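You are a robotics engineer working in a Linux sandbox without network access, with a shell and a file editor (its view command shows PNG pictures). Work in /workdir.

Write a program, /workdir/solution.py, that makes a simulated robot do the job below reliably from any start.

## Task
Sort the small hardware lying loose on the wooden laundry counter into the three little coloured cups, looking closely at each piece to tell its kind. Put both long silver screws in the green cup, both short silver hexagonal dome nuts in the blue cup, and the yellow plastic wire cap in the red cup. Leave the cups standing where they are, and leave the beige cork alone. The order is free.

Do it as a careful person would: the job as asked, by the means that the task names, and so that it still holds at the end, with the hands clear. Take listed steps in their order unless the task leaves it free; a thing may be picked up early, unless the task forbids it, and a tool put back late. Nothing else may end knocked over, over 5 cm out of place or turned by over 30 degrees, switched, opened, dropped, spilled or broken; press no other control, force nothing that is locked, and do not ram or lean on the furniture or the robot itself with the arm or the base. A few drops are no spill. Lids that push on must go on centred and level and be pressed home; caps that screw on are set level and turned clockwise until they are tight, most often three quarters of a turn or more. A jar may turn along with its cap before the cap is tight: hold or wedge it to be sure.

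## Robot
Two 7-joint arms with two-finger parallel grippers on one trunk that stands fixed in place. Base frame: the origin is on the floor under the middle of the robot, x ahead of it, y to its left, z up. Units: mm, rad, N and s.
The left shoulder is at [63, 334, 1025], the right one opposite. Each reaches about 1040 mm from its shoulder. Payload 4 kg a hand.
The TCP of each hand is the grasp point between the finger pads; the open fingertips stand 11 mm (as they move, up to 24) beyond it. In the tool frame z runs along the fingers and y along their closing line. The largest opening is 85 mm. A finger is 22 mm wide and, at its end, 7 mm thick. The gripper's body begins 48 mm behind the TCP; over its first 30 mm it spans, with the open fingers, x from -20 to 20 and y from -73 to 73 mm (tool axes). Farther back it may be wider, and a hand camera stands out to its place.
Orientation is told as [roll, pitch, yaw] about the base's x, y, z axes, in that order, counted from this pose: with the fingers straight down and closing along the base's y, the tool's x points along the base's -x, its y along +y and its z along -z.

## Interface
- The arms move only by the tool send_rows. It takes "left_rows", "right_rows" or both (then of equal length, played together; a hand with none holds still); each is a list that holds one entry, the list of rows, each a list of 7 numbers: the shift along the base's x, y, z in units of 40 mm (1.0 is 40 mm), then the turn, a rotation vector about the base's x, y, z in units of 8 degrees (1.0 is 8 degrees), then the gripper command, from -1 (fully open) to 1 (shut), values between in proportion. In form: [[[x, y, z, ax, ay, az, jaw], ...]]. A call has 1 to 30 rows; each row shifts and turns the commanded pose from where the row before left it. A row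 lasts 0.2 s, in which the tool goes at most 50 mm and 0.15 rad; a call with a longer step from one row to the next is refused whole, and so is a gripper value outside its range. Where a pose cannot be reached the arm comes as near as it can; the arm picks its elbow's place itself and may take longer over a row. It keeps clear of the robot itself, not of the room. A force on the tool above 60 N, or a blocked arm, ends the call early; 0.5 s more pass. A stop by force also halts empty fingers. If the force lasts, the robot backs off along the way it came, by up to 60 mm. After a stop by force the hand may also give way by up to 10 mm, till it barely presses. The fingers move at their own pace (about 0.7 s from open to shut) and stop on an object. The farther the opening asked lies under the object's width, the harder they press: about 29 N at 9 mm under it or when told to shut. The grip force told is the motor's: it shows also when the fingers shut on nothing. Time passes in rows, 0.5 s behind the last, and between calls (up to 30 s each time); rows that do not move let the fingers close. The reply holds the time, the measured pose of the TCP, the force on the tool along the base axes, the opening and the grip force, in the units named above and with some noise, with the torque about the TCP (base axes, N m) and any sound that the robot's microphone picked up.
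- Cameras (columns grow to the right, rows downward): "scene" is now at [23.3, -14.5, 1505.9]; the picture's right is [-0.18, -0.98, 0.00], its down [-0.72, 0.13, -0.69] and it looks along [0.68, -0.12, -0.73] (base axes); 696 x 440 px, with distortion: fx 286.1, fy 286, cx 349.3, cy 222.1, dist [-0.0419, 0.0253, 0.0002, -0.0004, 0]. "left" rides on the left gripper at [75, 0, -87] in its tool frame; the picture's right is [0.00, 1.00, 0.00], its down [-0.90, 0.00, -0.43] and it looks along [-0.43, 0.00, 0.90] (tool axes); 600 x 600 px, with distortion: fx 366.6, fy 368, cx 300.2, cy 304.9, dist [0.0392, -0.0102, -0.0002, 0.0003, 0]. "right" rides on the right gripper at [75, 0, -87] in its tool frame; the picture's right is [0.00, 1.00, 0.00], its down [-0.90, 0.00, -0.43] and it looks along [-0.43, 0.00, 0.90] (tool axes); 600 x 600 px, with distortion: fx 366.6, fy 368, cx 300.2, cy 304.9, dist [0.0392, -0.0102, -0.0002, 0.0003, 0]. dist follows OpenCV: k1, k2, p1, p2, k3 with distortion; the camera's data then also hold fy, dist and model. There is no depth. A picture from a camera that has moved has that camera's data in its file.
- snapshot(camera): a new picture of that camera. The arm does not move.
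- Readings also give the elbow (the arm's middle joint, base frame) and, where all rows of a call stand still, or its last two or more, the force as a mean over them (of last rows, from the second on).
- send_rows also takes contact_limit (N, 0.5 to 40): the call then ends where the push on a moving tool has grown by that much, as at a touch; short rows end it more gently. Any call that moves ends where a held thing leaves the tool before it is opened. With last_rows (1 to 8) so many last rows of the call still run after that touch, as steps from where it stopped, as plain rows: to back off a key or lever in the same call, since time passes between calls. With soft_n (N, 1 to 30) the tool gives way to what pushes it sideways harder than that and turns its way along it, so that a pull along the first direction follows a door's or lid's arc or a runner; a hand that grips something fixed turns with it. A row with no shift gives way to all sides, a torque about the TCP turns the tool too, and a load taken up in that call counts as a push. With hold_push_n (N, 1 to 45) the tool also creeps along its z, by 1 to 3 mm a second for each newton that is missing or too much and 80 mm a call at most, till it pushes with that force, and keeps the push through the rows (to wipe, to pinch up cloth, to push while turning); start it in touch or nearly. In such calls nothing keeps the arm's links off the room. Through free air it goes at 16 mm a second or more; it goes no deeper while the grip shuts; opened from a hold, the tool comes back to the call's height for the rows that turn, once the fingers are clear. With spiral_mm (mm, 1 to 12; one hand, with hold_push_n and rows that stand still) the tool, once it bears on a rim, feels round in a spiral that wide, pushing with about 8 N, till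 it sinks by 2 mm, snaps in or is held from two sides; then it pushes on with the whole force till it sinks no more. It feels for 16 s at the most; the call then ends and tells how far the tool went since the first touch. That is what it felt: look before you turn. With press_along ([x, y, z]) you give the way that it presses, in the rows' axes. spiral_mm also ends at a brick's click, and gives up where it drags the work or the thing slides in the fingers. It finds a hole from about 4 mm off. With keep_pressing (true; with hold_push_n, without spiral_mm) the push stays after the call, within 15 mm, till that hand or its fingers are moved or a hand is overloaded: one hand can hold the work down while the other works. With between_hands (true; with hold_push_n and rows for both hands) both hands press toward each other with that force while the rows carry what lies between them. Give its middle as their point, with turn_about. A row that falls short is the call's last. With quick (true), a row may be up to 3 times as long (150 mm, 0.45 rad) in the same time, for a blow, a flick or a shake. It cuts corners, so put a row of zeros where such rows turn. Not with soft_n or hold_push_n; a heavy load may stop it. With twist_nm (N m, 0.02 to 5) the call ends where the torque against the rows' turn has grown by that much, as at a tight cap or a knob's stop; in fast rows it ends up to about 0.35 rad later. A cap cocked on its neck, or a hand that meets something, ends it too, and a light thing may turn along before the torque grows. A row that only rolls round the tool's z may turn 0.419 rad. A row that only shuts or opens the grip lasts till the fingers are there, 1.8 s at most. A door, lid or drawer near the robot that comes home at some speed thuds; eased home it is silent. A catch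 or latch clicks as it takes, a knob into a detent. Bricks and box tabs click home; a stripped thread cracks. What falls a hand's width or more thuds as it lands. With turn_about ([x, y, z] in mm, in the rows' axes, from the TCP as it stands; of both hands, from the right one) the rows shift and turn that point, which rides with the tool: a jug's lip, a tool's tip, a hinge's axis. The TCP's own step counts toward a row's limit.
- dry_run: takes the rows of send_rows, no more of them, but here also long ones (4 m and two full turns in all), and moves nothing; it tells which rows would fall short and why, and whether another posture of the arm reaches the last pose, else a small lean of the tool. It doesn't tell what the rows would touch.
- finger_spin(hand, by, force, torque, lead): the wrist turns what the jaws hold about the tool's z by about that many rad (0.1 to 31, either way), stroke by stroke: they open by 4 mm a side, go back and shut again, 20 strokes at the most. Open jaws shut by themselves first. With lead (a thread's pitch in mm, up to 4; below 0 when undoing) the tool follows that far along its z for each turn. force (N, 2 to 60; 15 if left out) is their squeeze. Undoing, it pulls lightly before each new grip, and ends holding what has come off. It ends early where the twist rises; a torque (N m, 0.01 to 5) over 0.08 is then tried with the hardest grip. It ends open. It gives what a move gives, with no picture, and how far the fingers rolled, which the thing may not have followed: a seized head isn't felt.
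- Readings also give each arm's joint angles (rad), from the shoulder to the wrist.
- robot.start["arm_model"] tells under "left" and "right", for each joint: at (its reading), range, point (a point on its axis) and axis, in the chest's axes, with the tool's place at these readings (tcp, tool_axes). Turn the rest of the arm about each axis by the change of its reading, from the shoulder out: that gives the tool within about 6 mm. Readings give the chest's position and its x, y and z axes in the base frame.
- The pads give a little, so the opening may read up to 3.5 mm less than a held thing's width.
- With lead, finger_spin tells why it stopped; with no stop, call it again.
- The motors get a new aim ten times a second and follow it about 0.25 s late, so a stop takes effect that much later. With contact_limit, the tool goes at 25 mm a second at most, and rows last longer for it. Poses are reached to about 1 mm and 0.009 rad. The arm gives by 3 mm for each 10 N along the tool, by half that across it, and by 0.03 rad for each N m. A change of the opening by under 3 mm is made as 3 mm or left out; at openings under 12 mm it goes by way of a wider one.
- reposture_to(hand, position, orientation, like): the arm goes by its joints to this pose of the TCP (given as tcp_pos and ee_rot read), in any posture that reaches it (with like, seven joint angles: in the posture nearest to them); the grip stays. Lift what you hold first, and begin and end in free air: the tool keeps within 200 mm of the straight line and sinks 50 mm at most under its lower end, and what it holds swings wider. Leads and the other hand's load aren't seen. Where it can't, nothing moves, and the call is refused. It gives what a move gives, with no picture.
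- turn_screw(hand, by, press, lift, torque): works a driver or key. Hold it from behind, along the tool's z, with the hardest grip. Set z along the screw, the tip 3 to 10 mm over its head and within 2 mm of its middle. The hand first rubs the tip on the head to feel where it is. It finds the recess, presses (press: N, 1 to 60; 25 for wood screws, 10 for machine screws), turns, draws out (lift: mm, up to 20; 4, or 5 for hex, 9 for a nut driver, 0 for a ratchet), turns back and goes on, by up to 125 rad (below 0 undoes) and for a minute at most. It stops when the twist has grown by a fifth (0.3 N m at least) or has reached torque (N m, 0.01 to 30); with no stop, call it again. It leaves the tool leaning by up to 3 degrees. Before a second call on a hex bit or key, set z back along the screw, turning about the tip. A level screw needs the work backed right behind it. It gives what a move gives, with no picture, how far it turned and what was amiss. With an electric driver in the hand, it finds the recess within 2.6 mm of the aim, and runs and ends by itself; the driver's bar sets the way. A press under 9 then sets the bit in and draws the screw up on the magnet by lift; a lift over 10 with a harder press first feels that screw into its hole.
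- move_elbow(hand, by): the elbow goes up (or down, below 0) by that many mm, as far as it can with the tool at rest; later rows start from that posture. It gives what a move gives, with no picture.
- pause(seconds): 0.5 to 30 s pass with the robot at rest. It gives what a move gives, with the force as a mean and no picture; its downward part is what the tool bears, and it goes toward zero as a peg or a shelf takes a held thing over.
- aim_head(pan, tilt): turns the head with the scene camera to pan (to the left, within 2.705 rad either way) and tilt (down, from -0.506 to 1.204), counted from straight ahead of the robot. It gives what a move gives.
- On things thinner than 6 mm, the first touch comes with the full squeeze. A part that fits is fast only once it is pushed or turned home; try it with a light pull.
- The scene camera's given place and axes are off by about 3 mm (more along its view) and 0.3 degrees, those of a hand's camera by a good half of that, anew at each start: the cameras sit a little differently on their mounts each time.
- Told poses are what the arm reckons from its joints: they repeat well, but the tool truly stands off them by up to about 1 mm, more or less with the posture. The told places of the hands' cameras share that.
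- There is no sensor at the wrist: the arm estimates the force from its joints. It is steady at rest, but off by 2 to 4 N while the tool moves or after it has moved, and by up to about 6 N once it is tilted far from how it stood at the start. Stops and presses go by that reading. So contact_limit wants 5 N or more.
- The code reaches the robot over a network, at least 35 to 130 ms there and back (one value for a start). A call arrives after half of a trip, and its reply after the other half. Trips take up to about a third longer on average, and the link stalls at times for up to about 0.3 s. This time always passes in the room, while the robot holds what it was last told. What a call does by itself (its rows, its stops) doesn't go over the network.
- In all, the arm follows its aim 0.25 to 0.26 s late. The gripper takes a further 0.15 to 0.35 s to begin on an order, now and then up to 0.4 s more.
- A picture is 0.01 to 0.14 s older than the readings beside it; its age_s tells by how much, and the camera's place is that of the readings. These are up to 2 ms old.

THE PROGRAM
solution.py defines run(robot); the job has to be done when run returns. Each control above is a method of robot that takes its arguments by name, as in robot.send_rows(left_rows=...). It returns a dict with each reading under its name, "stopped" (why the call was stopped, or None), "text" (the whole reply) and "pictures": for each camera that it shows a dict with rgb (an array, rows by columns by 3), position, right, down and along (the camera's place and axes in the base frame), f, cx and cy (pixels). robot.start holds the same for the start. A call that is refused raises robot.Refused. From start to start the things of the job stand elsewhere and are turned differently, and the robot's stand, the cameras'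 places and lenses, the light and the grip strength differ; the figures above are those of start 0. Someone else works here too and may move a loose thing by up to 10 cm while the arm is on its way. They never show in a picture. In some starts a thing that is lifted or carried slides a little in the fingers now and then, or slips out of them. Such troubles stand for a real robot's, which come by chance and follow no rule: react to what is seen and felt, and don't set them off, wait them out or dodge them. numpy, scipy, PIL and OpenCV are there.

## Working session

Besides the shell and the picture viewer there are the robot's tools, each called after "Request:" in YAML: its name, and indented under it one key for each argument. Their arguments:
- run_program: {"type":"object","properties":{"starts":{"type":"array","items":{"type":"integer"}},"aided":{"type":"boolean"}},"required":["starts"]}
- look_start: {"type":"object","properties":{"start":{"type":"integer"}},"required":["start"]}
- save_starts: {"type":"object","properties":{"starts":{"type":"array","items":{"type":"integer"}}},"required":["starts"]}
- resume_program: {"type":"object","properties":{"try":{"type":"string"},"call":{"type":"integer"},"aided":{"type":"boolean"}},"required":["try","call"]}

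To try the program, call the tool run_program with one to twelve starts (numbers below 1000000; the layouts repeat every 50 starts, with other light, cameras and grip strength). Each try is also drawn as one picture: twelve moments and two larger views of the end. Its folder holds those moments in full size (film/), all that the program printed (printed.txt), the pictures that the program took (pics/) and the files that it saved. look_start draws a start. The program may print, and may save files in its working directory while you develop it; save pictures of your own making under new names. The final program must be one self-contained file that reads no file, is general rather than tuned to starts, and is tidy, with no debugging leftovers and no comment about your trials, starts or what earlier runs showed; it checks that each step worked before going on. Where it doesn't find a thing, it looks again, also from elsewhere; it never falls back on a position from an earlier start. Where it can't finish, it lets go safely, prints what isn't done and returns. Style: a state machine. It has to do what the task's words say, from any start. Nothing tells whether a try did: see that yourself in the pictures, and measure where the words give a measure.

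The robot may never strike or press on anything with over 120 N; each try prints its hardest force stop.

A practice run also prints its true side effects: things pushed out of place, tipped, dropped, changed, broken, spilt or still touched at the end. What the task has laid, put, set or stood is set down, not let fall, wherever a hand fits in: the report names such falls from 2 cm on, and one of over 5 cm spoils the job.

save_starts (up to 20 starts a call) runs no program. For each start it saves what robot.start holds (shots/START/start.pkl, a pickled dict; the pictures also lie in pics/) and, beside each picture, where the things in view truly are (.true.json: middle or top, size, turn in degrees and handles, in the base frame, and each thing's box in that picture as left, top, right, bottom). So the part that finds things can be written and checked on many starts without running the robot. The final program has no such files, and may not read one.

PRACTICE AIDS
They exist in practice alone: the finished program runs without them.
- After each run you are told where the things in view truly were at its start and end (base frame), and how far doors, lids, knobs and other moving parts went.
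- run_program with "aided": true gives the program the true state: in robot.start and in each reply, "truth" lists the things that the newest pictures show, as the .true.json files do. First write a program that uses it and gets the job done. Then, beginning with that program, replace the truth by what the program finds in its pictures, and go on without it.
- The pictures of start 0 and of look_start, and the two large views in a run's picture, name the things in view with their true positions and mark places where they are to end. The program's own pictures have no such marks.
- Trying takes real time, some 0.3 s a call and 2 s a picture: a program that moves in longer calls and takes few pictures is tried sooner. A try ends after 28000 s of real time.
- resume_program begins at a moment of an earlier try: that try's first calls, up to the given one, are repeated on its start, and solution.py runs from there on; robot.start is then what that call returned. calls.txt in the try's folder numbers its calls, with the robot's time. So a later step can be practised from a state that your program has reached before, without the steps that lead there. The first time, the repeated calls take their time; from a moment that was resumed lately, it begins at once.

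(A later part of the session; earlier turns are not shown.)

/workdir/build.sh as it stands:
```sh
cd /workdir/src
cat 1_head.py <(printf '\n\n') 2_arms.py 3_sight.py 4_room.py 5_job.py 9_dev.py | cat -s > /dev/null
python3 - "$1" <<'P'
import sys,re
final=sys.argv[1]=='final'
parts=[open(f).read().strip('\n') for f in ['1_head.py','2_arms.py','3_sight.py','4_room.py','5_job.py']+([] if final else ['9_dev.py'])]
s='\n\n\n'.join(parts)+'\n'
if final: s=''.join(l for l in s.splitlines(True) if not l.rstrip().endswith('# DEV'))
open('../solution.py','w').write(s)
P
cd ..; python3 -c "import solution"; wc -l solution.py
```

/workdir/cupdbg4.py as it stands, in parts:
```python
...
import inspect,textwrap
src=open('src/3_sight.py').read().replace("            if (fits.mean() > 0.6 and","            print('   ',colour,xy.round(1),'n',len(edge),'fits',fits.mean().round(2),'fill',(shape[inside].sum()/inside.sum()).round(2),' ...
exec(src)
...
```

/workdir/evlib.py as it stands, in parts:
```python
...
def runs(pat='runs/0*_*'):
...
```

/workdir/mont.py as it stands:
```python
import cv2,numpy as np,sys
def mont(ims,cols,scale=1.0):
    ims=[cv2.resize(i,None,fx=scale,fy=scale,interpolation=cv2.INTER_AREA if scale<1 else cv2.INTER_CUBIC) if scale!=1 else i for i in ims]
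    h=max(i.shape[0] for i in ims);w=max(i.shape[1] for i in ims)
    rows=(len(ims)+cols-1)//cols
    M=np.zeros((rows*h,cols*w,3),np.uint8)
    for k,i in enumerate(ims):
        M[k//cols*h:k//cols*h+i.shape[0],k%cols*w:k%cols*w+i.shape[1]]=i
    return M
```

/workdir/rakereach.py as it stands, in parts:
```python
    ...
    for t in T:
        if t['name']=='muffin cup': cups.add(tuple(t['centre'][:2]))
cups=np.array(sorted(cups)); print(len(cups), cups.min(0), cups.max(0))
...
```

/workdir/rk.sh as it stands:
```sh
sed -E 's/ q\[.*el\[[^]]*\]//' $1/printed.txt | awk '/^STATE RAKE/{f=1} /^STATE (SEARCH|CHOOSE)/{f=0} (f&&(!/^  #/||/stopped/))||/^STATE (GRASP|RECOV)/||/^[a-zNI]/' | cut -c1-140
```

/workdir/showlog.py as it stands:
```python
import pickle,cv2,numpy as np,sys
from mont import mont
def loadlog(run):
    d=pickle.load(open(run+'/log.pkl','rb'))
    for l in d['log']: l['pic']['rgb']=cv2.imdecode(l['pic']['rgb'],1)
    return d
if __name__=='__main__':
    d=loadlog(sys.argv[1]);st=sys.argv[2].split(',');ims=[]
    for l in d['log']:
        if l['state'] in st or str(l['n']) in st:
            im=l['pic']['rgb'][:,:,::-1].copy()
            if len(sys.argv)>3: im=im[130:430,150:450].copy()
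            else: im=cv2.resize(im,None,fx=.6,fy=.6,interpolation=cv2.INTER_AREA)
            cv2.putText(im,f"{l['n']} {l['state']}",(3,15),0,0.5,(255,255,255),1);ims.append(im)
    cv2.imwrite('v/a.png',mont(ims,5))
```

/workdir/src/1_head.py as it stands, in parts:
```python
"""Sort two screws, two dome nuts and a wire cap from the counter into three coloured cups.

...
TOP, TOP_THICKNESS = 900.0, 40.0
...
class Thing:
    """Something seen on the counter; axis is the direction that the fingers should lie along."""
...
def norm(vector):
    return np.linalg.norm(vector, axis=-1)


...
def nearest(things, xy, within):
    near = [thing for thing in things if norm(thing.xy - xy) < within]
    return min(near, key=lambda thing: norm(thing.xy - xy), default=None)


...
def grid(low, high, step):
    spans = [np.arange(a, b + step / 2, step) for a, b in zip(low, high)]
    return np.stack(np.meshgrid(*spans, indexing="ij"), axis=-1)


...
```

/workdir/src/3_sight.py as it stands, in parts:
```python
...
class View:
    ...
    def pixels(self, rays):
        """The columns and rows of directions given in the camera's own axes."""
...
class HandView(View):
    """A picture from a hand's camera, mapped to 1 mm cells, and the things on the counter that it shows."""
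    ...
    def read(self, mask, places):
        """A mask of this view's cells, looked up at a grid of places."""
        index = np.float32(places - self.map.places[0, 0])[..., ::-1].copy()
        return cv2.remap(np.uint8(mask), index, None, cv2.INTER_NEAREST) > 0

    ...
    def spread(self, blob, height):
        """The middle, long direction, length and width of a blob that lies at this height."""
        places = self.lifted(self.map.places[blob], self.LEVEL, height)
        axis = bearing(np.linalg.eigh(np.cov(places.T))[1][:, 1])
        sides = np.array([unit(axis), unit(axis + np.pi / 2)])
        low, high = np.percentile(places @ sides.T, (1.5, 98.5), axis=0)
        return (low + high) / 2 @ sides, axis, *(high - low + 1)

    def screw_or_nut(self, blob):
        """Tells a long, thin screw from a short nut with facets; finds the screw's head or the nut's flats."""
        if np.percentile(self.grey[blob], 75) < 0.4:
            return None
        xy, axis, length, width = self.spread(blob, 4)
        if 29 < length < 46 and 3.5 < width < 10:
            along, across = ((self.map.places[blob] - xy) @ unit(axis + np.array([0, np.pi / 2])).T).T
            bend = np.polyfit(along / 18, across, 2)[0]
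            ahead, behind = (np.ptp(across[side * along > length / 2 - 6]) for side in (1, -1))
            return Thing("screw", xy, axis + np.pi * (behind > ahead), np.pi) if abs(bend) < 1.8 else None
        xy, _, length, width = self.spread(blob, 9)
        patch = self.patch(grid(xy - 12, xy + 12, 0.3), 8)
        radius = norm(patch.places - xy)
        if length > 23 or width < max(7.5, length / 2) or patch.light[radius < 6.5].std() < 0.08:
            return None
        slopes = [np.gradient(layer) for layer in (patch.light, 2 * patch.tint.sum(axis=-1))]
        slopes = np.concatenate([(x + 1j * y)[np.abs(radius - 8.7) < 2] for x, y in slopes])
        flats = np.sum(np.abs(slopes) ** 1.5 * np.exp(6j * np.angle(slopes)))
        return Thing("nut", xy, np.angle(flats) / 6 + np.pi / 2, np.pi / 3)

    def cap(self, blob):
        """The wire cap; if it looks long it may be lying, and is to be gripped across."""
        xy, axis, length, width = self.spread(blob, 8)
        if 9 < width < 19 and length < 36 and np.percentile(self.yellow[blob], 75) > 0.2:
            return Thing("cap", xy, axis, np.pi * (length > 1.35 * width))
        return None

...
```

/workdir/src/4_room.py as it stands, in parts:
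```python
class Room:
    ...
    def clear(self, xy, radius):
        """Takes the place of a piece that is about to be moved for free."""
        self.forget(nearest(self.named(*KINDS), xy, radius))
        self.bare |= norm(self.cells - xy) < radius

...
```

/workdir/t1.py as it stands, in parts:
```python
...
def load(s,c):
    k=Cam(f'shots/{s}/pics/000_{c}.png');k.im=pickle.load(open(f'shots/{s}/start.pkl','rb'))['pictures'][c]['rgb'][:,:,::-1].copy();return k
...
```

```bash
cd /workdir && bash rk.sh runs/026_start58 | head -70; python3 - <<'P'
from showlog import *
d=loadlog('runs/026_start58')
prev=None
for l in d['log']:
    if l['truth']:
        cur=[(t['name'][-5:],t['centre'],t['tilt']) for t in l['truth'] if t['name'] in('wood screw','cap nut') and t['centre'][2]<1000 and t['centre'][0]>780]
        if cur!=prev and len(cur)>=4: print(l['n'],l['state'],cur); prev=cur
P
```

```text
STATE GRASP 29 cap[687.3 135.1]
STATE GRASP 55 nut[672.9 100.3]
INJECTED at [822.0, -152.8, 971.9] 11 of 13
carry: injected drop
STATE RECOVER 64 nut[672.9 100.3]
STATE GRASP 74 screw[652.  -75.4]
STATE GRASP 98 screw[ 755.2 -108.9]
INJECTED at [820.4, -301.9, 971.6] 23 of 27
carry: injected drop
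STATE RECOVER 111 screw[ 755.2 -108.9]
STATE RAKE 116 nut[ 859.7 -129.9]
   rake right [ 861.  -132.2] [ 860.1 -180.5] [ 900.96 -132.94  904.36    1.55    0.5     0.09] [ 817. -131.] 5.0
  #123 send t247.0 r [888.0, -135.7, 923.8] w0.0 F[-0.1, 1.1, 2.5] stopped in row 9 (right hand): the force on the tool changed by as much a
   touch [-1.4  -0.86 -1.51 -0.    0.   -0.  ]
STATE GRASP 135 nut[ 793.9 -116. ]
INJECTED at [821.8, -167.8, 971.7] 7 of 11
carry: injected drop
STATE RECOVER 144 nut[ 793.9 -116. ]
STATE GRASP 154 nut[ 776.6 -142.8]
INJECTED at [821.8, -176.4, 971.4] 5 of 7
carry: injected drop
STATE RECOVER 163 nut[ 776.6 -142.8]
STATE RAKE 168 screw[ 844.6 -281.6]
   rake right [ 845.1 -280.8] [ 850.8 -325.9] [ 884.75 -275.78  903.75    1.7     0.41   -0.05] [ 800. -287.] 6.2
  #175 send t344.4 r [874.2, -274.6, 924.4] w0.0 F[1.3, 0.0, 3.4] stopped in row 7 (right hand): the force on the tool changed by as much as
   touch [-1.03 -0.03 -1.35 -0.   -0.   -0.01]
STATE RAKE 180 nut[ 816.6 -168.8]
   rake right [ 818.8 -170.3] [ 860.2 -179.5] [ 827.47 -131.29  904.97   -0.22    0.37    0.12] [ 808. -217.] 4.0
  #187 send t371.9 r [818.6, -134.1, 926.4] w0.0 F[-1.2, 2.1, 4.2] stopped in row 8 (right hand): the force on the tool changed by as much a
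   touch [-0.31  0.05 -0.81 -0.   -0.01 -0.  ]
STATE GRASP 199 nut[ 788.9 -374.6]
STATE RAKE 220 stray[ 834.8 -297.3]
   rake right [ 834.5 -296.6] [ 850.8 -325.9] [ 866.31 -271.52  904.86   -1.06    0.51    0.12] [ 785. -317.] 7.7
  #227 send t440.4 r [853.3, -274.5, 924.2] w0.0 F[-1.1, 2.0, 3.3] stopped in row 9 (right hand): the force on the tool changed by as much a
   touch [-1.27 -0.36 -1.43  0.01  0.   -0.  ]
STATE RAKE 236 screw[ 834.2 -304.3]
   rake right [ 833.8 -305.7] [ 850.8 -325.9] [ 860.23 -274.98  906.2    -0.87    0.52   -0.  ] [ 786. -337.] 14.7
  #243 send t471.5 r [847.5, -275.1, 925.8] w0.0 F[-1.9, 0.7, 2.9] stopped in row 9 (right hand): the force on the tool changed by as much a
   touch [-0.84 -0.17 -1.26  0.   -0.   -0.  ]
STATE RAKE 252 screw[ 833.1 -305.4]
   rake right [ 833.3 -307. ] [ 850.8 -325.9] [ 858.4  -275.11  906.08   -0.83    0.48   -0.08] [ 787. -340.] 15.7
  #259 send t503.9 r [846.5, -273.3, 926.3] w0.0 F[-0.8, 1.2, 3.5] stopped in row 8 (right hand): the force on the tool changed by as much a
   touch [-0.8   0.1  -0.99 -0.    0.    0.01]
STATE RAKE 270 stray[ 822.1 -311. ]
   rake right [ 830.2 -308. ] [ 850.8 -325.9] [ 851.54 -273.58  905.73   -0.72    0.48    0.11] [ 789. -346.] 13.2
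  #277 send t538.5 r [839.1, -276.5, 925.5] w0.0 F[-0.4, 0.1, 3.2] stopped in row 9 (right hand): the force on the tool changed by as much a
   touch [-1.29 -0.35 -1.32  0.    0.   -0.  ]
STATE RAKE 288 stray[ 821.1 -314. ]
   rake right [ 826.  -312.5] [ 850.8 -325.9] [ 839.35 -274.22  905.6    -0.5     0.44    0.1 ] [ 794. -358.] 12.1
  #295 send t571.7 r [828.2, -277.0, 926.3] w0.0 F[0.3, -0.2, 3.5] stopped in row 9 (right hand): the force on the tool changed by as much a
   touch [-0.9  -0.49 -0.88 -0.01  0.   -0.  ]
STATE RAKE 300 stray[ 813.6 -323.6]
   rake right [ 820.3 -316.3] [ 849.6 -332.7] [ 800.79 -351.25  904.61   -0.51    0.38   -0.21] [ 846. -270.] 7.6
  #307 send t596.3 r [791.0, -345.9, 926.2] w0.0 F[1.1, 0.2, 4.5] stopped in row 8 (right hand): the force on the tool changed by as much as
   touch [-0.95  0.61 -0.21  0.    0.    0.01]
STATE RAKE 312 stray[ 821.8 -313.4]
   rake right [ 828.7 -309.5] [ 850.4 -332.3] [ 853.21 -277.22  905.24   -0.81    0.46    0.1 ] [ 785. -342.] 8.2
  #319 send t624.6 r [841.8, -279.7, 925.3] w0.0 F[-1.8, 0.4, 2.8] stopped in row 9 (right hand): the force on the tool changed by as much a
   touch [-0.82 -0.14 -1.35  0.    0.   -0.  ]
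STATE RAKE 324 stray[ 814.5 -324.5]
   rake right [ 823.4 -319.4] [ 851.3 -335.5] [ 802.4  -353.48  904.61   -0.52    0.37   -0.22] [ 849. -272.] 7.5
  #331 send t652.2 r [792.6, -347.3, 926.2] w0.0 F[1.3, 1.0, 2.7] stopped in row 8 (right hand): the force on the tool changed by as much as
   touch [-1.2   1.34 -0.28  0.   -0.    0.01]
Not done: 1 of 2 screw(s) not in the green cup; 1 of 2 nut(s) not in the blue cup
114 RECOVER [('screw', [845.0, -283.0, 904.0], 25), ('screw', [853.0, -327.0, 911.0], 15), ('p nut', [788.0, -376.0, 906.0], 0), ('p nut', [861.0, -131.0, 907.0], 111)]
130 INSPECT_CUP [('screw', [845.0, -283.0, 904.0], 25), ('screw', [853.0, -327.0, 911.0], 15), ('p nut', [788.0, -376.0, 906.0], 0), ('p nut', [795.0, -117.0, 907.0], 111)]
166 RECOVER [('screw', [845.0, -283.0, 904.0], 25), ('screw', [853.0, -327.0, 911.0], 15), ('p nut', [788.0, -376.0, 906.0], 0), ('p nut', [816.0, -171.0, 907.0], 180)]
180 SEARCH [('screw', [835.0, -299.0, 903.0], 153), ('screw', [853.0, -327.0, 911.0], 15), ('p nut', [788.0, -376.0, 906.0], 0), ('p nut', [816.0, -171.0, 907.0], 180)]
192 SEARCH [('screw', [835.0, -299.0, 903.0], 153), ('screw', [853.0, -327.0, 911.0], 15), ('p nut', [788.0, -376.0, 906.0], 0), ('p nut', [805.0, -239.0, 907.0], 180)]
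207 CARRY [('screw', [835.0, -299.0, 903.0], 153), ('screw', [853.0, -327.0, 911.0], 15), ('p nut', [866.0, -183.0, 956.0], 26), ('p nut', [805.0, -239.0, 907.0], 180)]
210 RELEASE [('screw', [835.0, -299.0, 903.0], 153), ('screw', [853.0, -327.0, 911.0], 15), ('p nut', [866.0, -182.0, 928.0], 26), ('p nut', [805.0, -239.0, 907.0], 180)]
213 RELEASE [('screw', [835.0, -299.0, 903.0], 153), ('screw', [853.0, -327.0, 911.0], 15), ('p nut', [869.0, -186.0, 910.0], 0), ('p nut', [805.0, -239.0, 907.0], 180)]
232 SEARCH [('screw', [835.0, -307.0, 903.0], 170), ('screw', [853.0, -328.0, 911.0], 15), ('p nut', [869.0, -186.0, 910.0], 0), ('p nut', [805.0, -239.0, 907.0], 180)]
248 SEARCH [('screw', [834.0, -308.0, 903.0], 169), ('screw', [854.0, -328.0, 910.0], 13), ('p nut', [869.0, -186.0, 910.0], 0), ('p nut', [805.0, -239.0, 907.0], 180)]
264 SEARCH [('screw', [831.0, -310.0, 903.0], 170), ('screw', [854.0, -330.0, 910.0], 12), ('p nut', [869.0, -186.0, 910.0], 0), ('p nut', [805.0, -239.0, 907.0], 180)]
282 SEARCH [('screw', [826.0, -314.0, 903.0], 170), ('screw', [854.0, -331.0, 910.0], 12), ('p nut', [869.0, -186.0, 910.0], 0), ('p nut', [805.0, -239.0, 907.0], 180)]
300 SEARCH [('screw', [821.0, -318.0, 903.0], 153), ('screw', [854.0, -333.0, 910.0], 12), ('p nut', [869.0, -186.0, 910.0], 0), ('p nut', [805.0, -239.0, 907.0], 180)]
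312 SEARCH [('screw', [829.0, -311.0, 903.0], 99), ('screw', [854.0, -333.0, 910.0], 12), ('p nut', [869.0, -186.0, 910.0], 0), ('p nut', [805.0, -239.0, 907.0], 180)]
324 SEARCH [('screw', [824.0, -320.0, 903.0], 117), ('screw', [854.0, -335.0, 910.0], 12), ('p nut', [869.0, -186.0, 910.0], 0), ('p nut', [805.0, -239.0, 907.0], 180)]
336 SEARCH [('screw', [831.0, -314.0, 903.0], 45), ('screw', [854.0, -335.0, 910.0], 12), ('p nut', [869.0, -186.0, 910.0], 0), ('p nut', [805.0, -239.0, 907.0], 180)]
```

```bash
cd /workdir && grep -n "STATE" runs/026_start58/printed.txt | sed -n '60,130p' | cut -d: -f2 | tr '\n' ';' | cut -c1-2500; echo; python3 showlog.py runs/026_start58 166,168,170,180,182,192,194,196,216,218; cat showobs.py | head -30
```

```text
STATE INSPECT_PIECE 194 nut[ 787.9 -372.9];STATE APPROACH 196 nut[ 788.  -374.8];STATE GRASP 199 nut[ 788.9 -374.6];STATE CARRY 205 nut[ 788.9 -374.6];STATE RELEASE 207 nut[ 788.9 -374.6];STATE CONFIRM 213 nut[ 788.9 -374.6];STATE CHOOSE 216 nut[ 788.9 -374.6];STATE INSPECT_CUP 216 nut[ 805.1 -236.7];STATE INSPECT_PIECE 218 nut[ 805.1 -236.7];STATE CHOOSE 220 nut[ 805.1 -236.7];STATE RAKE 220 stray[ 834.8 -297.3];STATE SEARCH 229 stray[ 834.8 -297.3];STATE CHOOSE 232 stray[ 834.8 -297.3];STATE INSPECT_CUP 232 nut[ 804.9 -236.8];STATE INSPECT_PIECE 234 nut[ 804.9 -236.8];STATE CHOOSE 236 nut[ 804.9 -236.8];STATE RAKE 236 screw[ 834.2 -304.3];STATE SEARCH 245 screw[ 834.2 -304.3];STATE CHOOSE 248 screw[ 834.2 -304.3];STATE INSPECT_CUP 248 nut[ 804.7 -236.7];STATE INSPECT_PIECE 250 nut[ 804.7 -236.7];STATE CHOOSE 252 nut[ 804.7 -236.7];STATE RAKE 252 screw[ 833.1 -305.4];STATE SEARCH 261 screw[ 833.1 -305.4];STATE CHOOSE 264 screw[ 833.1 -305.4];STATE INSPECT_CUP 264 nut[ 804.7 -237. ];STATE INSPECT_PIECE 266 nut[ 804.7 -237.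 ];STATE CHOOSE 268 nut[ 804.7 -237. ];STATE SEARCH 268 nut[ 804.7 -237. ];STATE CHOOSE 270 nut[ 804.7 -237. ];STATE RAKE 270 stray[ 822.1 -311. ];STATE SEARCH 279 stray[ 822.1 -311. ];STATE CHOOSE 282 stray[ 822.1 -311. ];STATE INSPECT_CUP 282 nut[ 804.6 -237. ];STATE INSPECT_PIECE 284 nut[ 804.6 -237. ];STATE CHOOSE 286 nut[ 804.6 -237. ];STATE SEARCH 286 nut[ 804.6 -237. ];STATE CHOOSE 288 nut[ 804.6 -237. ];STATE RAKE 288 stray[ 821.1 -314. ];STATE SEARCH 297 stray[ 821.1 -314. ];STATE CHOOSE 300 stray[ 821.1 -314. ];STATE RAKE 300 stray[ 813.6 -323.6];STATE SEARCH 309 stray[ 813.6 -323.6];STATE CHOOSE 312 stray[ 813.6 -323.6];STATE RAKE 312 stray[ 821.8 -313.4];STATE SEARCH 321 stray[ 821.8 -313.4];STATE CHOOSE 324 stray[ 821.8 -313.4];STATE RAKE 324 stray[ 814.5 -324.5];STATE SEARCH 333 stray[ 814.5 -324.5];STATE CHOOSE 336 stray[ 814.5 -324.5];STATE SEARCH 336 stray[ 814.5 -324.5];STATE CHOOSE 338 stray[ 814.5 -324.5];STATE SEARCH 338 stray[ 814.5 -324.5];STATE CHOOSE 340 stray[ 814.5 -324.5];STATE SEARCH 340 stray[ 814.5 -324.5];STATE CHOOSE 342 stray[ 814.5 -324.5];STATE SEARCH 342 stray[ 814.5 -324.5];STATE CHOOSE 344 stray[ 814.5 -324.5];STATE SEARCH 344 stray[ 814.5 -324.5];STATE CHOOSE 346 stray[ 814.5 -324.5];STATE SEARCH 346 stray[ 814.5 -324.5];STATE CHOOSE 348 stray[ 814.5 -324.5];STATE SEARCH 348 stray[ 814.5 -324.5];STATE CHOOSE 350 stray[ 814.5 -324.5];STATE SEARCH 350 stray[ 814.5 -324.5];STATE CHOOSE 352 stray[ 814.5

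from evlib import *
exec(open('src/4_room.py').read())
name,log,r=next(runs(sys.argv[1]));upto=int(sys.argv[2])
room=Room(r.low,r.high)
for l in log:
    if l['n']>upto: break
    room.absorb(HandView(l['pic'],l['opening'],np.zeros(2),room))
L=room.obstacles(None)
im=np.zeros(room.seen.shape+(3,),np.uint8);im[room.seen]=(90,90,90);im[room.bare]=(60,120,170);im[L[1][1]==0]=(0,0,160);im[(L[0][1]==0)&(L[1][1]>0)]=(0,220,220);im[(L[0][1]==0)&(L[1][1]==0)]=(0,0,255)
im=cv2.resize(im,None,fx=2,fy=2,interpolation=0)
for l in log:
    for t in l['truth'] or []:
        if t['centre'][2]<1000 and t['name'].endswith('can'):
            p=(np.array(t['centre'][:2])-room.cells[0,0]).astype(int);cv2.circle(im,(int(p[1]),int(p[0])),33,(255,255,255))
cv2.imwrite('v/b.png',im[::-1,::-1])
```

View /workdir/v/a.png

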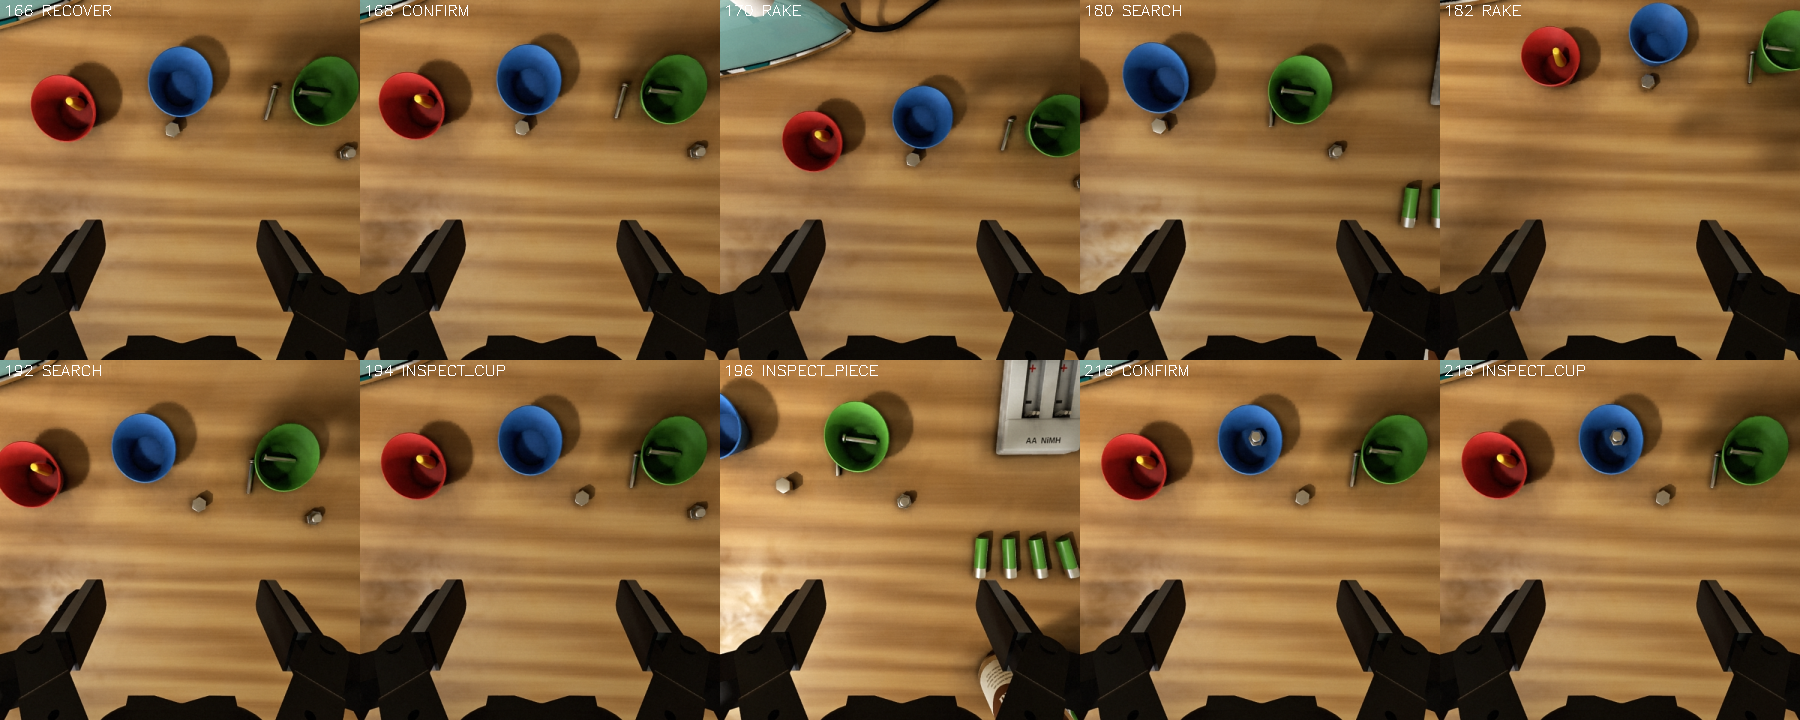

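```bash
cd /workdir && cat evlib.py evall.sh; cat ev13.py | head -50; ls runs | sed 's/_.*//' | sort | uniq -c | tr '\n' ' '
```

```text
from showlog import *
import glob,types
exec(''.join(open('src/'+f).read() for f in ['1_head.py','3_sight.py']))
np.set_printoptions(suppress=True,linewidth=200)
def runs(pat='runs/0*_*'):
    import os
    for run in sorted(glob.glob(pat)):
        if int(run[5:8])<7 or int(run[5:8])==11 or not os.path.exists(run+'/log.pkl'): continue
        d=loadlog(run)
        if not d['room']: continue
        room=types.SimpleNamespace(low=counter_corners(View(d['log'][0]['pic']))[0],high=d['room'][1],things=[])
        yield run[5:],[l for l in d['log'] if l['cam']!='scene'],room
python3 ev2.py "${1:-runs/0*_*}"; python3 ev3.py | cut -c1-400;python3 ev4.py miss a; python3 ev4.py false b; python3 -c "
import cv2,numpy as np
cv2.imwrite('v/a.png',np.vstack([cv2.imread('v/a.png'),np.full((10,1692,3),255,np.uint8),cv2.imread('v/b.png')]))"
from evlib import *
HandView.corks=lambda s:[]
R=[]
for name,log,room in runs(sys.argv[1]):
    for l in log:
        if l['state'] not in('INSPECT_PIECE','APPROACH') or not l['truth']: continue
        S=[t for t in l['truth'] if t['name']=='wood screw' and t['centre'][2]<905]
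        if not S: continue
        v=HandView(l['pic'],l['opening'],np.zeros(2),room)
        for f in v.things:
            if f.name=='screw':
                for t in S:
                    if norm(f.xy-t['centre'][:2])<10:
                        ax=f.axis if np.cos(f.axis-np.radians(t['yaw']+90))>0 else f.axis+np.pi
                        pl=f.xy+grid((-24,-10),(24,10),.5)@unit(ax+np.array([0,np.pi/2]))
                        p=v.patch(pl,4)
                        rays=(pl-v.eye[:2])@v.frame.T[:2]+(TOP+4-v.eye[2])*v.frame[:,2]
                        R.append(dict(name=name,n=l['n'],state=l['state'],ok=ax==f.axis,tint=p.tint,light=p.light,vis=p.visible,im=cv2.remap(l['pic']['rgb'],v.pixels(rays),None,1)))
pickle.dump(R,open(sys.argv[2],'wb'))
      1 003       1 004       1 005       1 006       1 007       6 008       6 009       2 010       1 011       8 012       8 013       8 014       4 015       8 016       8 017       2 019       1 020       1 021       4 022       1 023       1 024       1 025       4 026 
```

```bash
cd /workdir && cat > nutev.py <<'P'
from evlib import *
import multiprocessing as mp
cv2.setNumThreads(1)
HandView.corks=lambda s:[]
REC=[]
orig=HandView.screw_or_nut
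def probe(self,blob):
    r=orig(self,blob)
    if (r is None or r.name=='nut') and np.percentile(self.grey[blob],75)>=0.4:
        xy,_,length,width=self.spread(blob,9)
        if not(length>23 or width<max(7.5,length/2)):
            patch=self.patch(grid(xy-12,xy+12,0.3),8); radius=norm(patch.places-xy)
            slopes=[np.gradient(layer) for layer in (patch.light,2*patch.tint.sum(axis=-1))]
            slopes=np.concatenate([(x+1j*y)[np.abs(radius-8.7)<2] for x,y in slopes])
            w=np.abs(slopes)**1.5; flats=np.sum(w*np.exp(6j*np.angle(slopes)))
            pl=grid(xy-20,xy+20,.4); rays=(pl-self.eye[:2])@self.frame.T[:2]+(TOP+8-self.eye[2])*self.frame[:,2]
            REC.append(dict(xy=xy,length=length,width=width,std=patch.light[radius<6.5].std(),hexa=abs(flats)/w.sum(),edge=w.mean(),ok=r is not None,
                grey=np.percentile(self.grey[blob],75),area=blob.sum(),im=cv2.remap(self.picture['rgb'],self.pixels(rays),None,1)))
    return r
HandView.screw_or_nut=probe
def one(pat):
    out=[];miss=[]
    for name,log,room in runs(pat):
        for l in log:
            if not l['truth']: continue
            REC.clear()
            v=HandView(l['pic'],l['opening'],np.zeros(2),room)
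            T=[t for t in l['truth'] if t['centre'][2]<1000]
            for r in REC:
                t=min(T,key=lambda t:norm(r['xy']-t['centre'][:2]))
                near=norm(r['xy']-t['centre'][:2])<9
                out.append(dict(r,run=name,n=l['n'],state=l['state'],true=t['name'] if near else None,tilt=t['tilt'] if near else None))
            cups=[t for t in T if t['name']=='muffin cup']
            for t in T:
                k={'wood screw':'screw','cap nut':'nut','wire cap':'cap'}.get(t['name'])
                c=np.array(t['centre'][:2])
                if k and t['centre'][2]<922 and all(norm(c-u['centre'][:2])>40 for u in cups) and norm(c-v.eye[:2])<130 and v.read(v.map.visible,grid(c-22,c+22,2)).all():
                    pl=grid(c-25,c+25,.5); rays=(pl-v.eye[:2])@v.frame.T[:2]+(TOP+6-v.eye[2])*v.frame[:,2]
                    f=v.nearest(k,c,10)
                    miss.append(dict(run=name,n=l['n'],state=l['state'],k=k,tilt=t['tilt'],z=t['centre'][2],found=f is not None,err=None if f is None else f.xy-c,dcup=min([norm(c-u['centre'][:2]) for u in cups]+[999]),im=cv2.remap(v.picture['rgb'],v.pixels(rays),None,1)))
    return out,miss
if __name__=='__main__':
    pats=[p for a in sys.argv[2:] for p in sorted(glob.glob(a))]
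    with mp.Pool(2) as P: R=P.map(one,pats,1)
    pickle.dump(([x for r in R for x in r[0]],[x for r in R for x in r[1]]),open(sys.argv[1],'wb'))
P
time python3 nutev.py cache/nut1.pkl 'runs/019*' 'runs/022*' 'runs/026*' 'runs/017*'
```

```text
real	2m21.850s
user	4m28.599s
sys	0m4.473s
```

```bash
cd /workdir && cat > nutshow.py <<'P'
from evlib import *
from collections import Counter,defaultdict
C,M=pickle.load(open(sys.argv[1],'rb'))
g=defaultdict(list)
for m in M: g[(m['k'],(m['z']-900 if m['k']=='screw' else int(round(m['tilt']/30)*30)),m['dcup']>54)].append(m['found'])
for k in sorted(g): print(k,len(g[k]),round(np.mean(g[k]),2))
g=defaultdict(list)
for c in C: g[(c['true'],None if c['tilt'] is None else int(round(c['tilt']/30)*30),c['ok'])].append(c)
for k in sorted(g,key=str):
    print(k,len(g[k]),*[f+str(np.percentile([c[f] for c in g[k]],(0,10,50,90,100)).round(2)) for f in('std','hexa','edge','length','width')])
ims=[]
for c in C:
    if (c['true']!='cap nut') or not c['ok']:
        im=c['im'][:,:,::-1].copy(); cv2.putText(im,f"{c['std']:.2f} h{c['hexa']:.2f}",(2,10),0,.35,(255,255,255)); cv2.putText(im,f"{c['true']} {c['ok']}"[:16],(2,96),0,.35,(255,255,255)); ims.append(im)
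print(len(ims))
cv2.imwrite('v/a.png',mont(ims[:102],17))
ims=[]
for m in M:
    if not m['found']:
        im=m['im'][:,:,::-1].copy(); cv2.putText(im,f"{m['run'][1:3]}/{m['run'][9:]} {m['n']}",(2,10),0,.35,(255,255,255)); cv2.putText(im,f"{m['k']} t{m['tilt']} d{m['dcup']:.0f}",(2,96),0,.35,(255,255,255)); ims.append(im)
print(len(ims))
if ims: cv2.imwrite('v/b.png',mont(ims[:102],17))
P
python3 nutshow.py cache/nut1.pkl; python3 -c "
import cv2,numpy as np
a,b=cv2.imread('v/a.png'),cv2.imread('v/b.png')
cv2.imwrite('v/a.png',np.vstack([a,np.full((10,a.shape[1],3),255,np.uint8),b]))"
```

```text
('cap', 0, np.False_) 4 1.0
('cap', 0, np.True_) 73 1.0
('cap', 90, np.False_) 3 1.0
('cap', 90, np.True_) 15 1.0
('nut', 0, np.False_) 9 0.33
('nut', 0, np.True_) 136 1.0
('nut', 90, np.True_) 16 1.0
('nut', 120, np.False_) 3 1.0
('nut', 120, np.True_) 24 1.0
('nut', 180, np.False_) 4 0.25
('nut', 180, np.True_) 44 0.25
('screw', 3.0, np.True_) 146 0.99
('screw', 4.0, np.False_) 8 0.75
('screw', 4.0, np.True_) 32 0.97
('cap nut', 0, True) 273 std[0.13 0.19 0.33 0.42 0.57] hexa[0.11 0.25 0.36 0.48 0.54] edge[0.01 0.02 0.03 0.04 0.05] length[15.36 16.18 16.78 18.05 19.06] width[ 9.77 14.89 15.71 16.42 17.05]
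('cap nut', 120, True) 36 std[0.15 0.2  0.29 0.41 0.49] hexa[0.02 0.06 0.13 0.21 0.23] edge[0.01 0.01 0.02 0.03 0.04] length[10.71 12.33 14.03 17.89 20.12] width[10.   10.41 11.54 14.36 14.82]
('cap nut', 180, False) 39 std[0.03 0.03 0.04 0.07 0.08] hexa[0.43 0.47 0.53 0.59 0.62] edge[0.03 0.03 0.03 0.03 0.03] length[16.34 16.5  16.85 17.56 19.3 ] width[15.35 15.54 15.83 16.34 16.58]
('cap nut', 180, True) 16 std[0.08 0.1  0.12 0.14 0.15] hexa[0.48 0.49 0.54 0.57 0.57] edge[0.03 0.03 0.03 0.03 0.03] length[16.48 16.54 16.81 17.17 17.57] width[15.6  15.64 15.82 15.95 16.22]
('cap nut', 90, True) 21 std[0.21 0.23 0.31 0.42 0.61] hexa[0.01 0.03 0.08 0.15 0.16] edge[0.01 0.01 0.02 0.02 0.03] length[12.01 12.52 13.95 15.87 16.45] width[ 9.9  10.16 10.54 11.   14.55]
(None, None, True) 1 std[0.7 0.7 0.7 0.7 0.7] hexa[0.55 0.55 0.55 0.55 0.55] edge[0.01 0.01 0.01 0.01 0.01] length[11.06 11.06 11.06 11.06 11.06] width[7.69 7.69 7.69 7.69 7.69]
40
47
```

View /workdir/v/a.png

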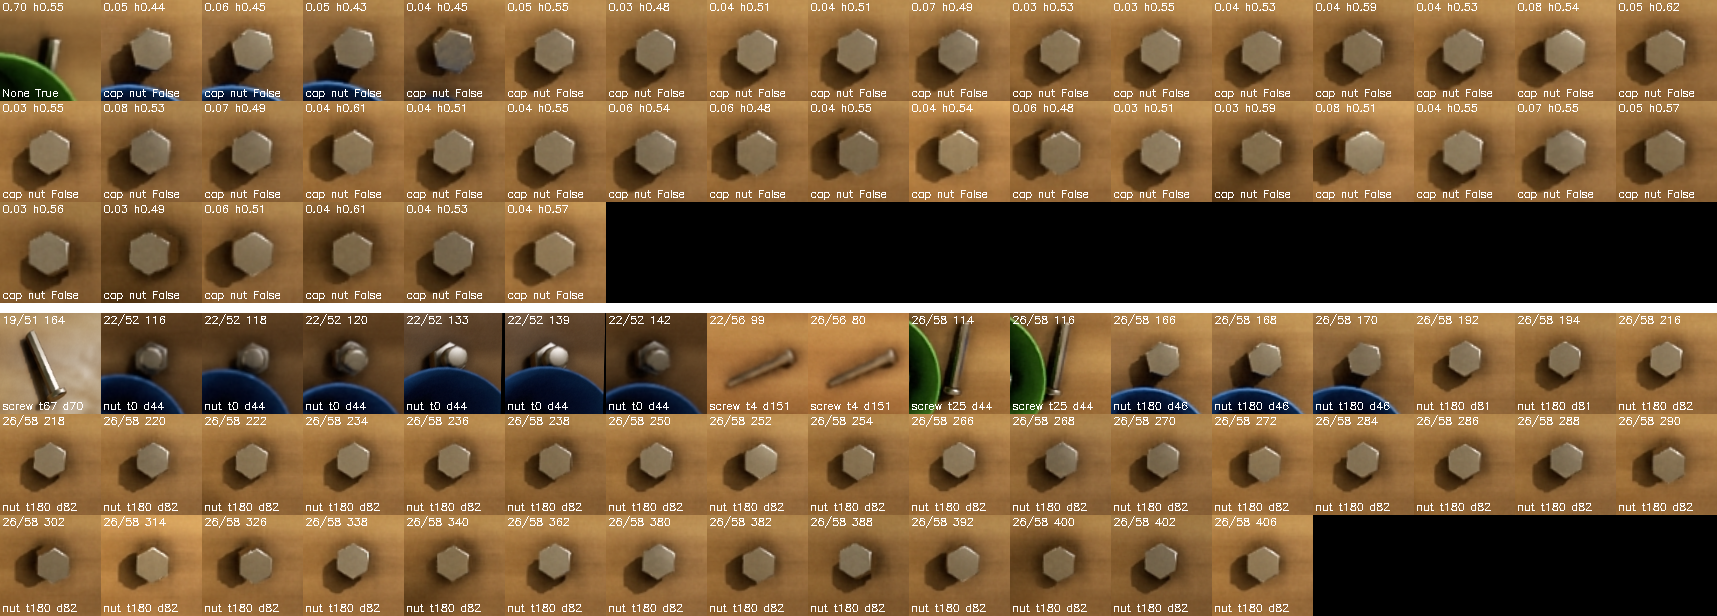

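```bash
cd /workdir && time python3 nutev.py cache/nut2.pkl 'runs/012*' 'runs/013*' 'runs/014*' 'runs/015*' 'runs/016*' && python3 nutshow.py cache/nut2.pkl; python3 -c "
import cv2,numpy as np
a,b=cv2.imread('v/a.png'),cv2.imread('v/b.png')
cv2.imwrite('v/a.png',np.vstack([a,np.full((10,a.shape[1],3),255,np.uint8),b]))"
```

```text
('cap', 0, np.True_) 120 1.0
('nut', 0, np.True_) 228 0.99
('screw', 3.0, np.True_) 287 1.0
('screw', 4.0, np.True_) 35 1.0
('cap nut', 0, True) 441 std[0.14 0.19 0.33 0.44 0.57] hexa[0.07 0.25 0.37 0.47 0.57] edge[0.01 0.02 0.02 0.04 0.05] length[15.59 16.22 16.91 18.1  20.23] width[12.2  14.96 15.84 16.47 17.78]
(None, None, False) 3 std[0.05 0.06 0.06 0.06 0.06] hexa[0.67 0.67 0.69 0.71 0.71] edge[0. 0. 0. 0. 0.] length[16.72 16.95 17.88 19.64 20.08] width[10.52 10.69 11.38 11.53 11.57]
3
3
real	2m49.885s
user	5m22.943s
sys	0m10.144s
```

View /workdir/v/a.png

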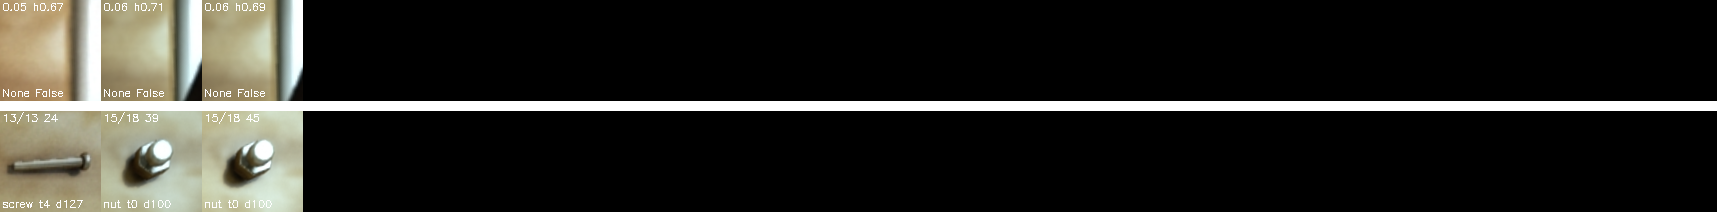

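```bash
cd /workdir && python3 - <<'P'
import pickle,numpy as np
for f in ('nut1','nut2'):
    C,M=pickle.load(open(f'cache/{f}.pkl','rb'))
    print(f,'upside',np.percentile([c['hexa']*c['edge'] for c in C if c['tilt'] and c['tilt']>170] or [0],(0,50,100)),'false',[round(c['hexa']*c['edge'],4) for c in C if c['true'] is None])
s=open('src/3_sight.py').read()
old=s[s.index("        xy, _, length, width = self.spread(blob, 9)"):s.index("    def cap(self, blob):")]
new='''        xy, _, length, width = self.spread(blob, 9)
        if length > 23 or width < max(8.5, length / 2):
            return None
        patch = self.patch(grid(xy - 12, xy + 12, 0.3), 8)
        radius = norm(patch.places - xy)
        slopes = [np.gradient(layer) for layer in (patch.light, 2 * patch.tint.sum(axis=-1))]
        slopes = np.concatenate([(x + 1j * y)[np.abs(radius - 8.7) < 2] for x, y in slopes])
        flats = np.mean(np.abs(slopes) ** 1.5 * np.exp(6j * np.angle(slopes)))
        if patch.light[radius < 6.5].std() < 0.08 and abs(flats) < 0.005:   # neither a dome nor a sharp hexagon
            return None
        return Thing("nut", xy, np.angle(flats) / 6 + np.pi / 2, np.pi / 3)

'''
s=s.replace(old,new)
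open('src/3_sight.py','w').write(s)
P
```

```text
nut1 upside [0.01151165 0.0157573  0.01860574] false [np.float32(0.0065)]
nut2 upside [0. 0. 0.] false [np.float32(0.003), np.float32(0.0033), np.float32(0.0027)]
```

```bash
cd /workdir && sed -i 's/abs(flats) < 0.005:/abs(flats) < 0.006:/' src/3_sight.py && sed -i 's/^_DROP, _RIM = .*/_DROP, _RIM = 0.7, False/' src/9_dev.py && bash build.sh dev
```

```text
1284 solution.py
```

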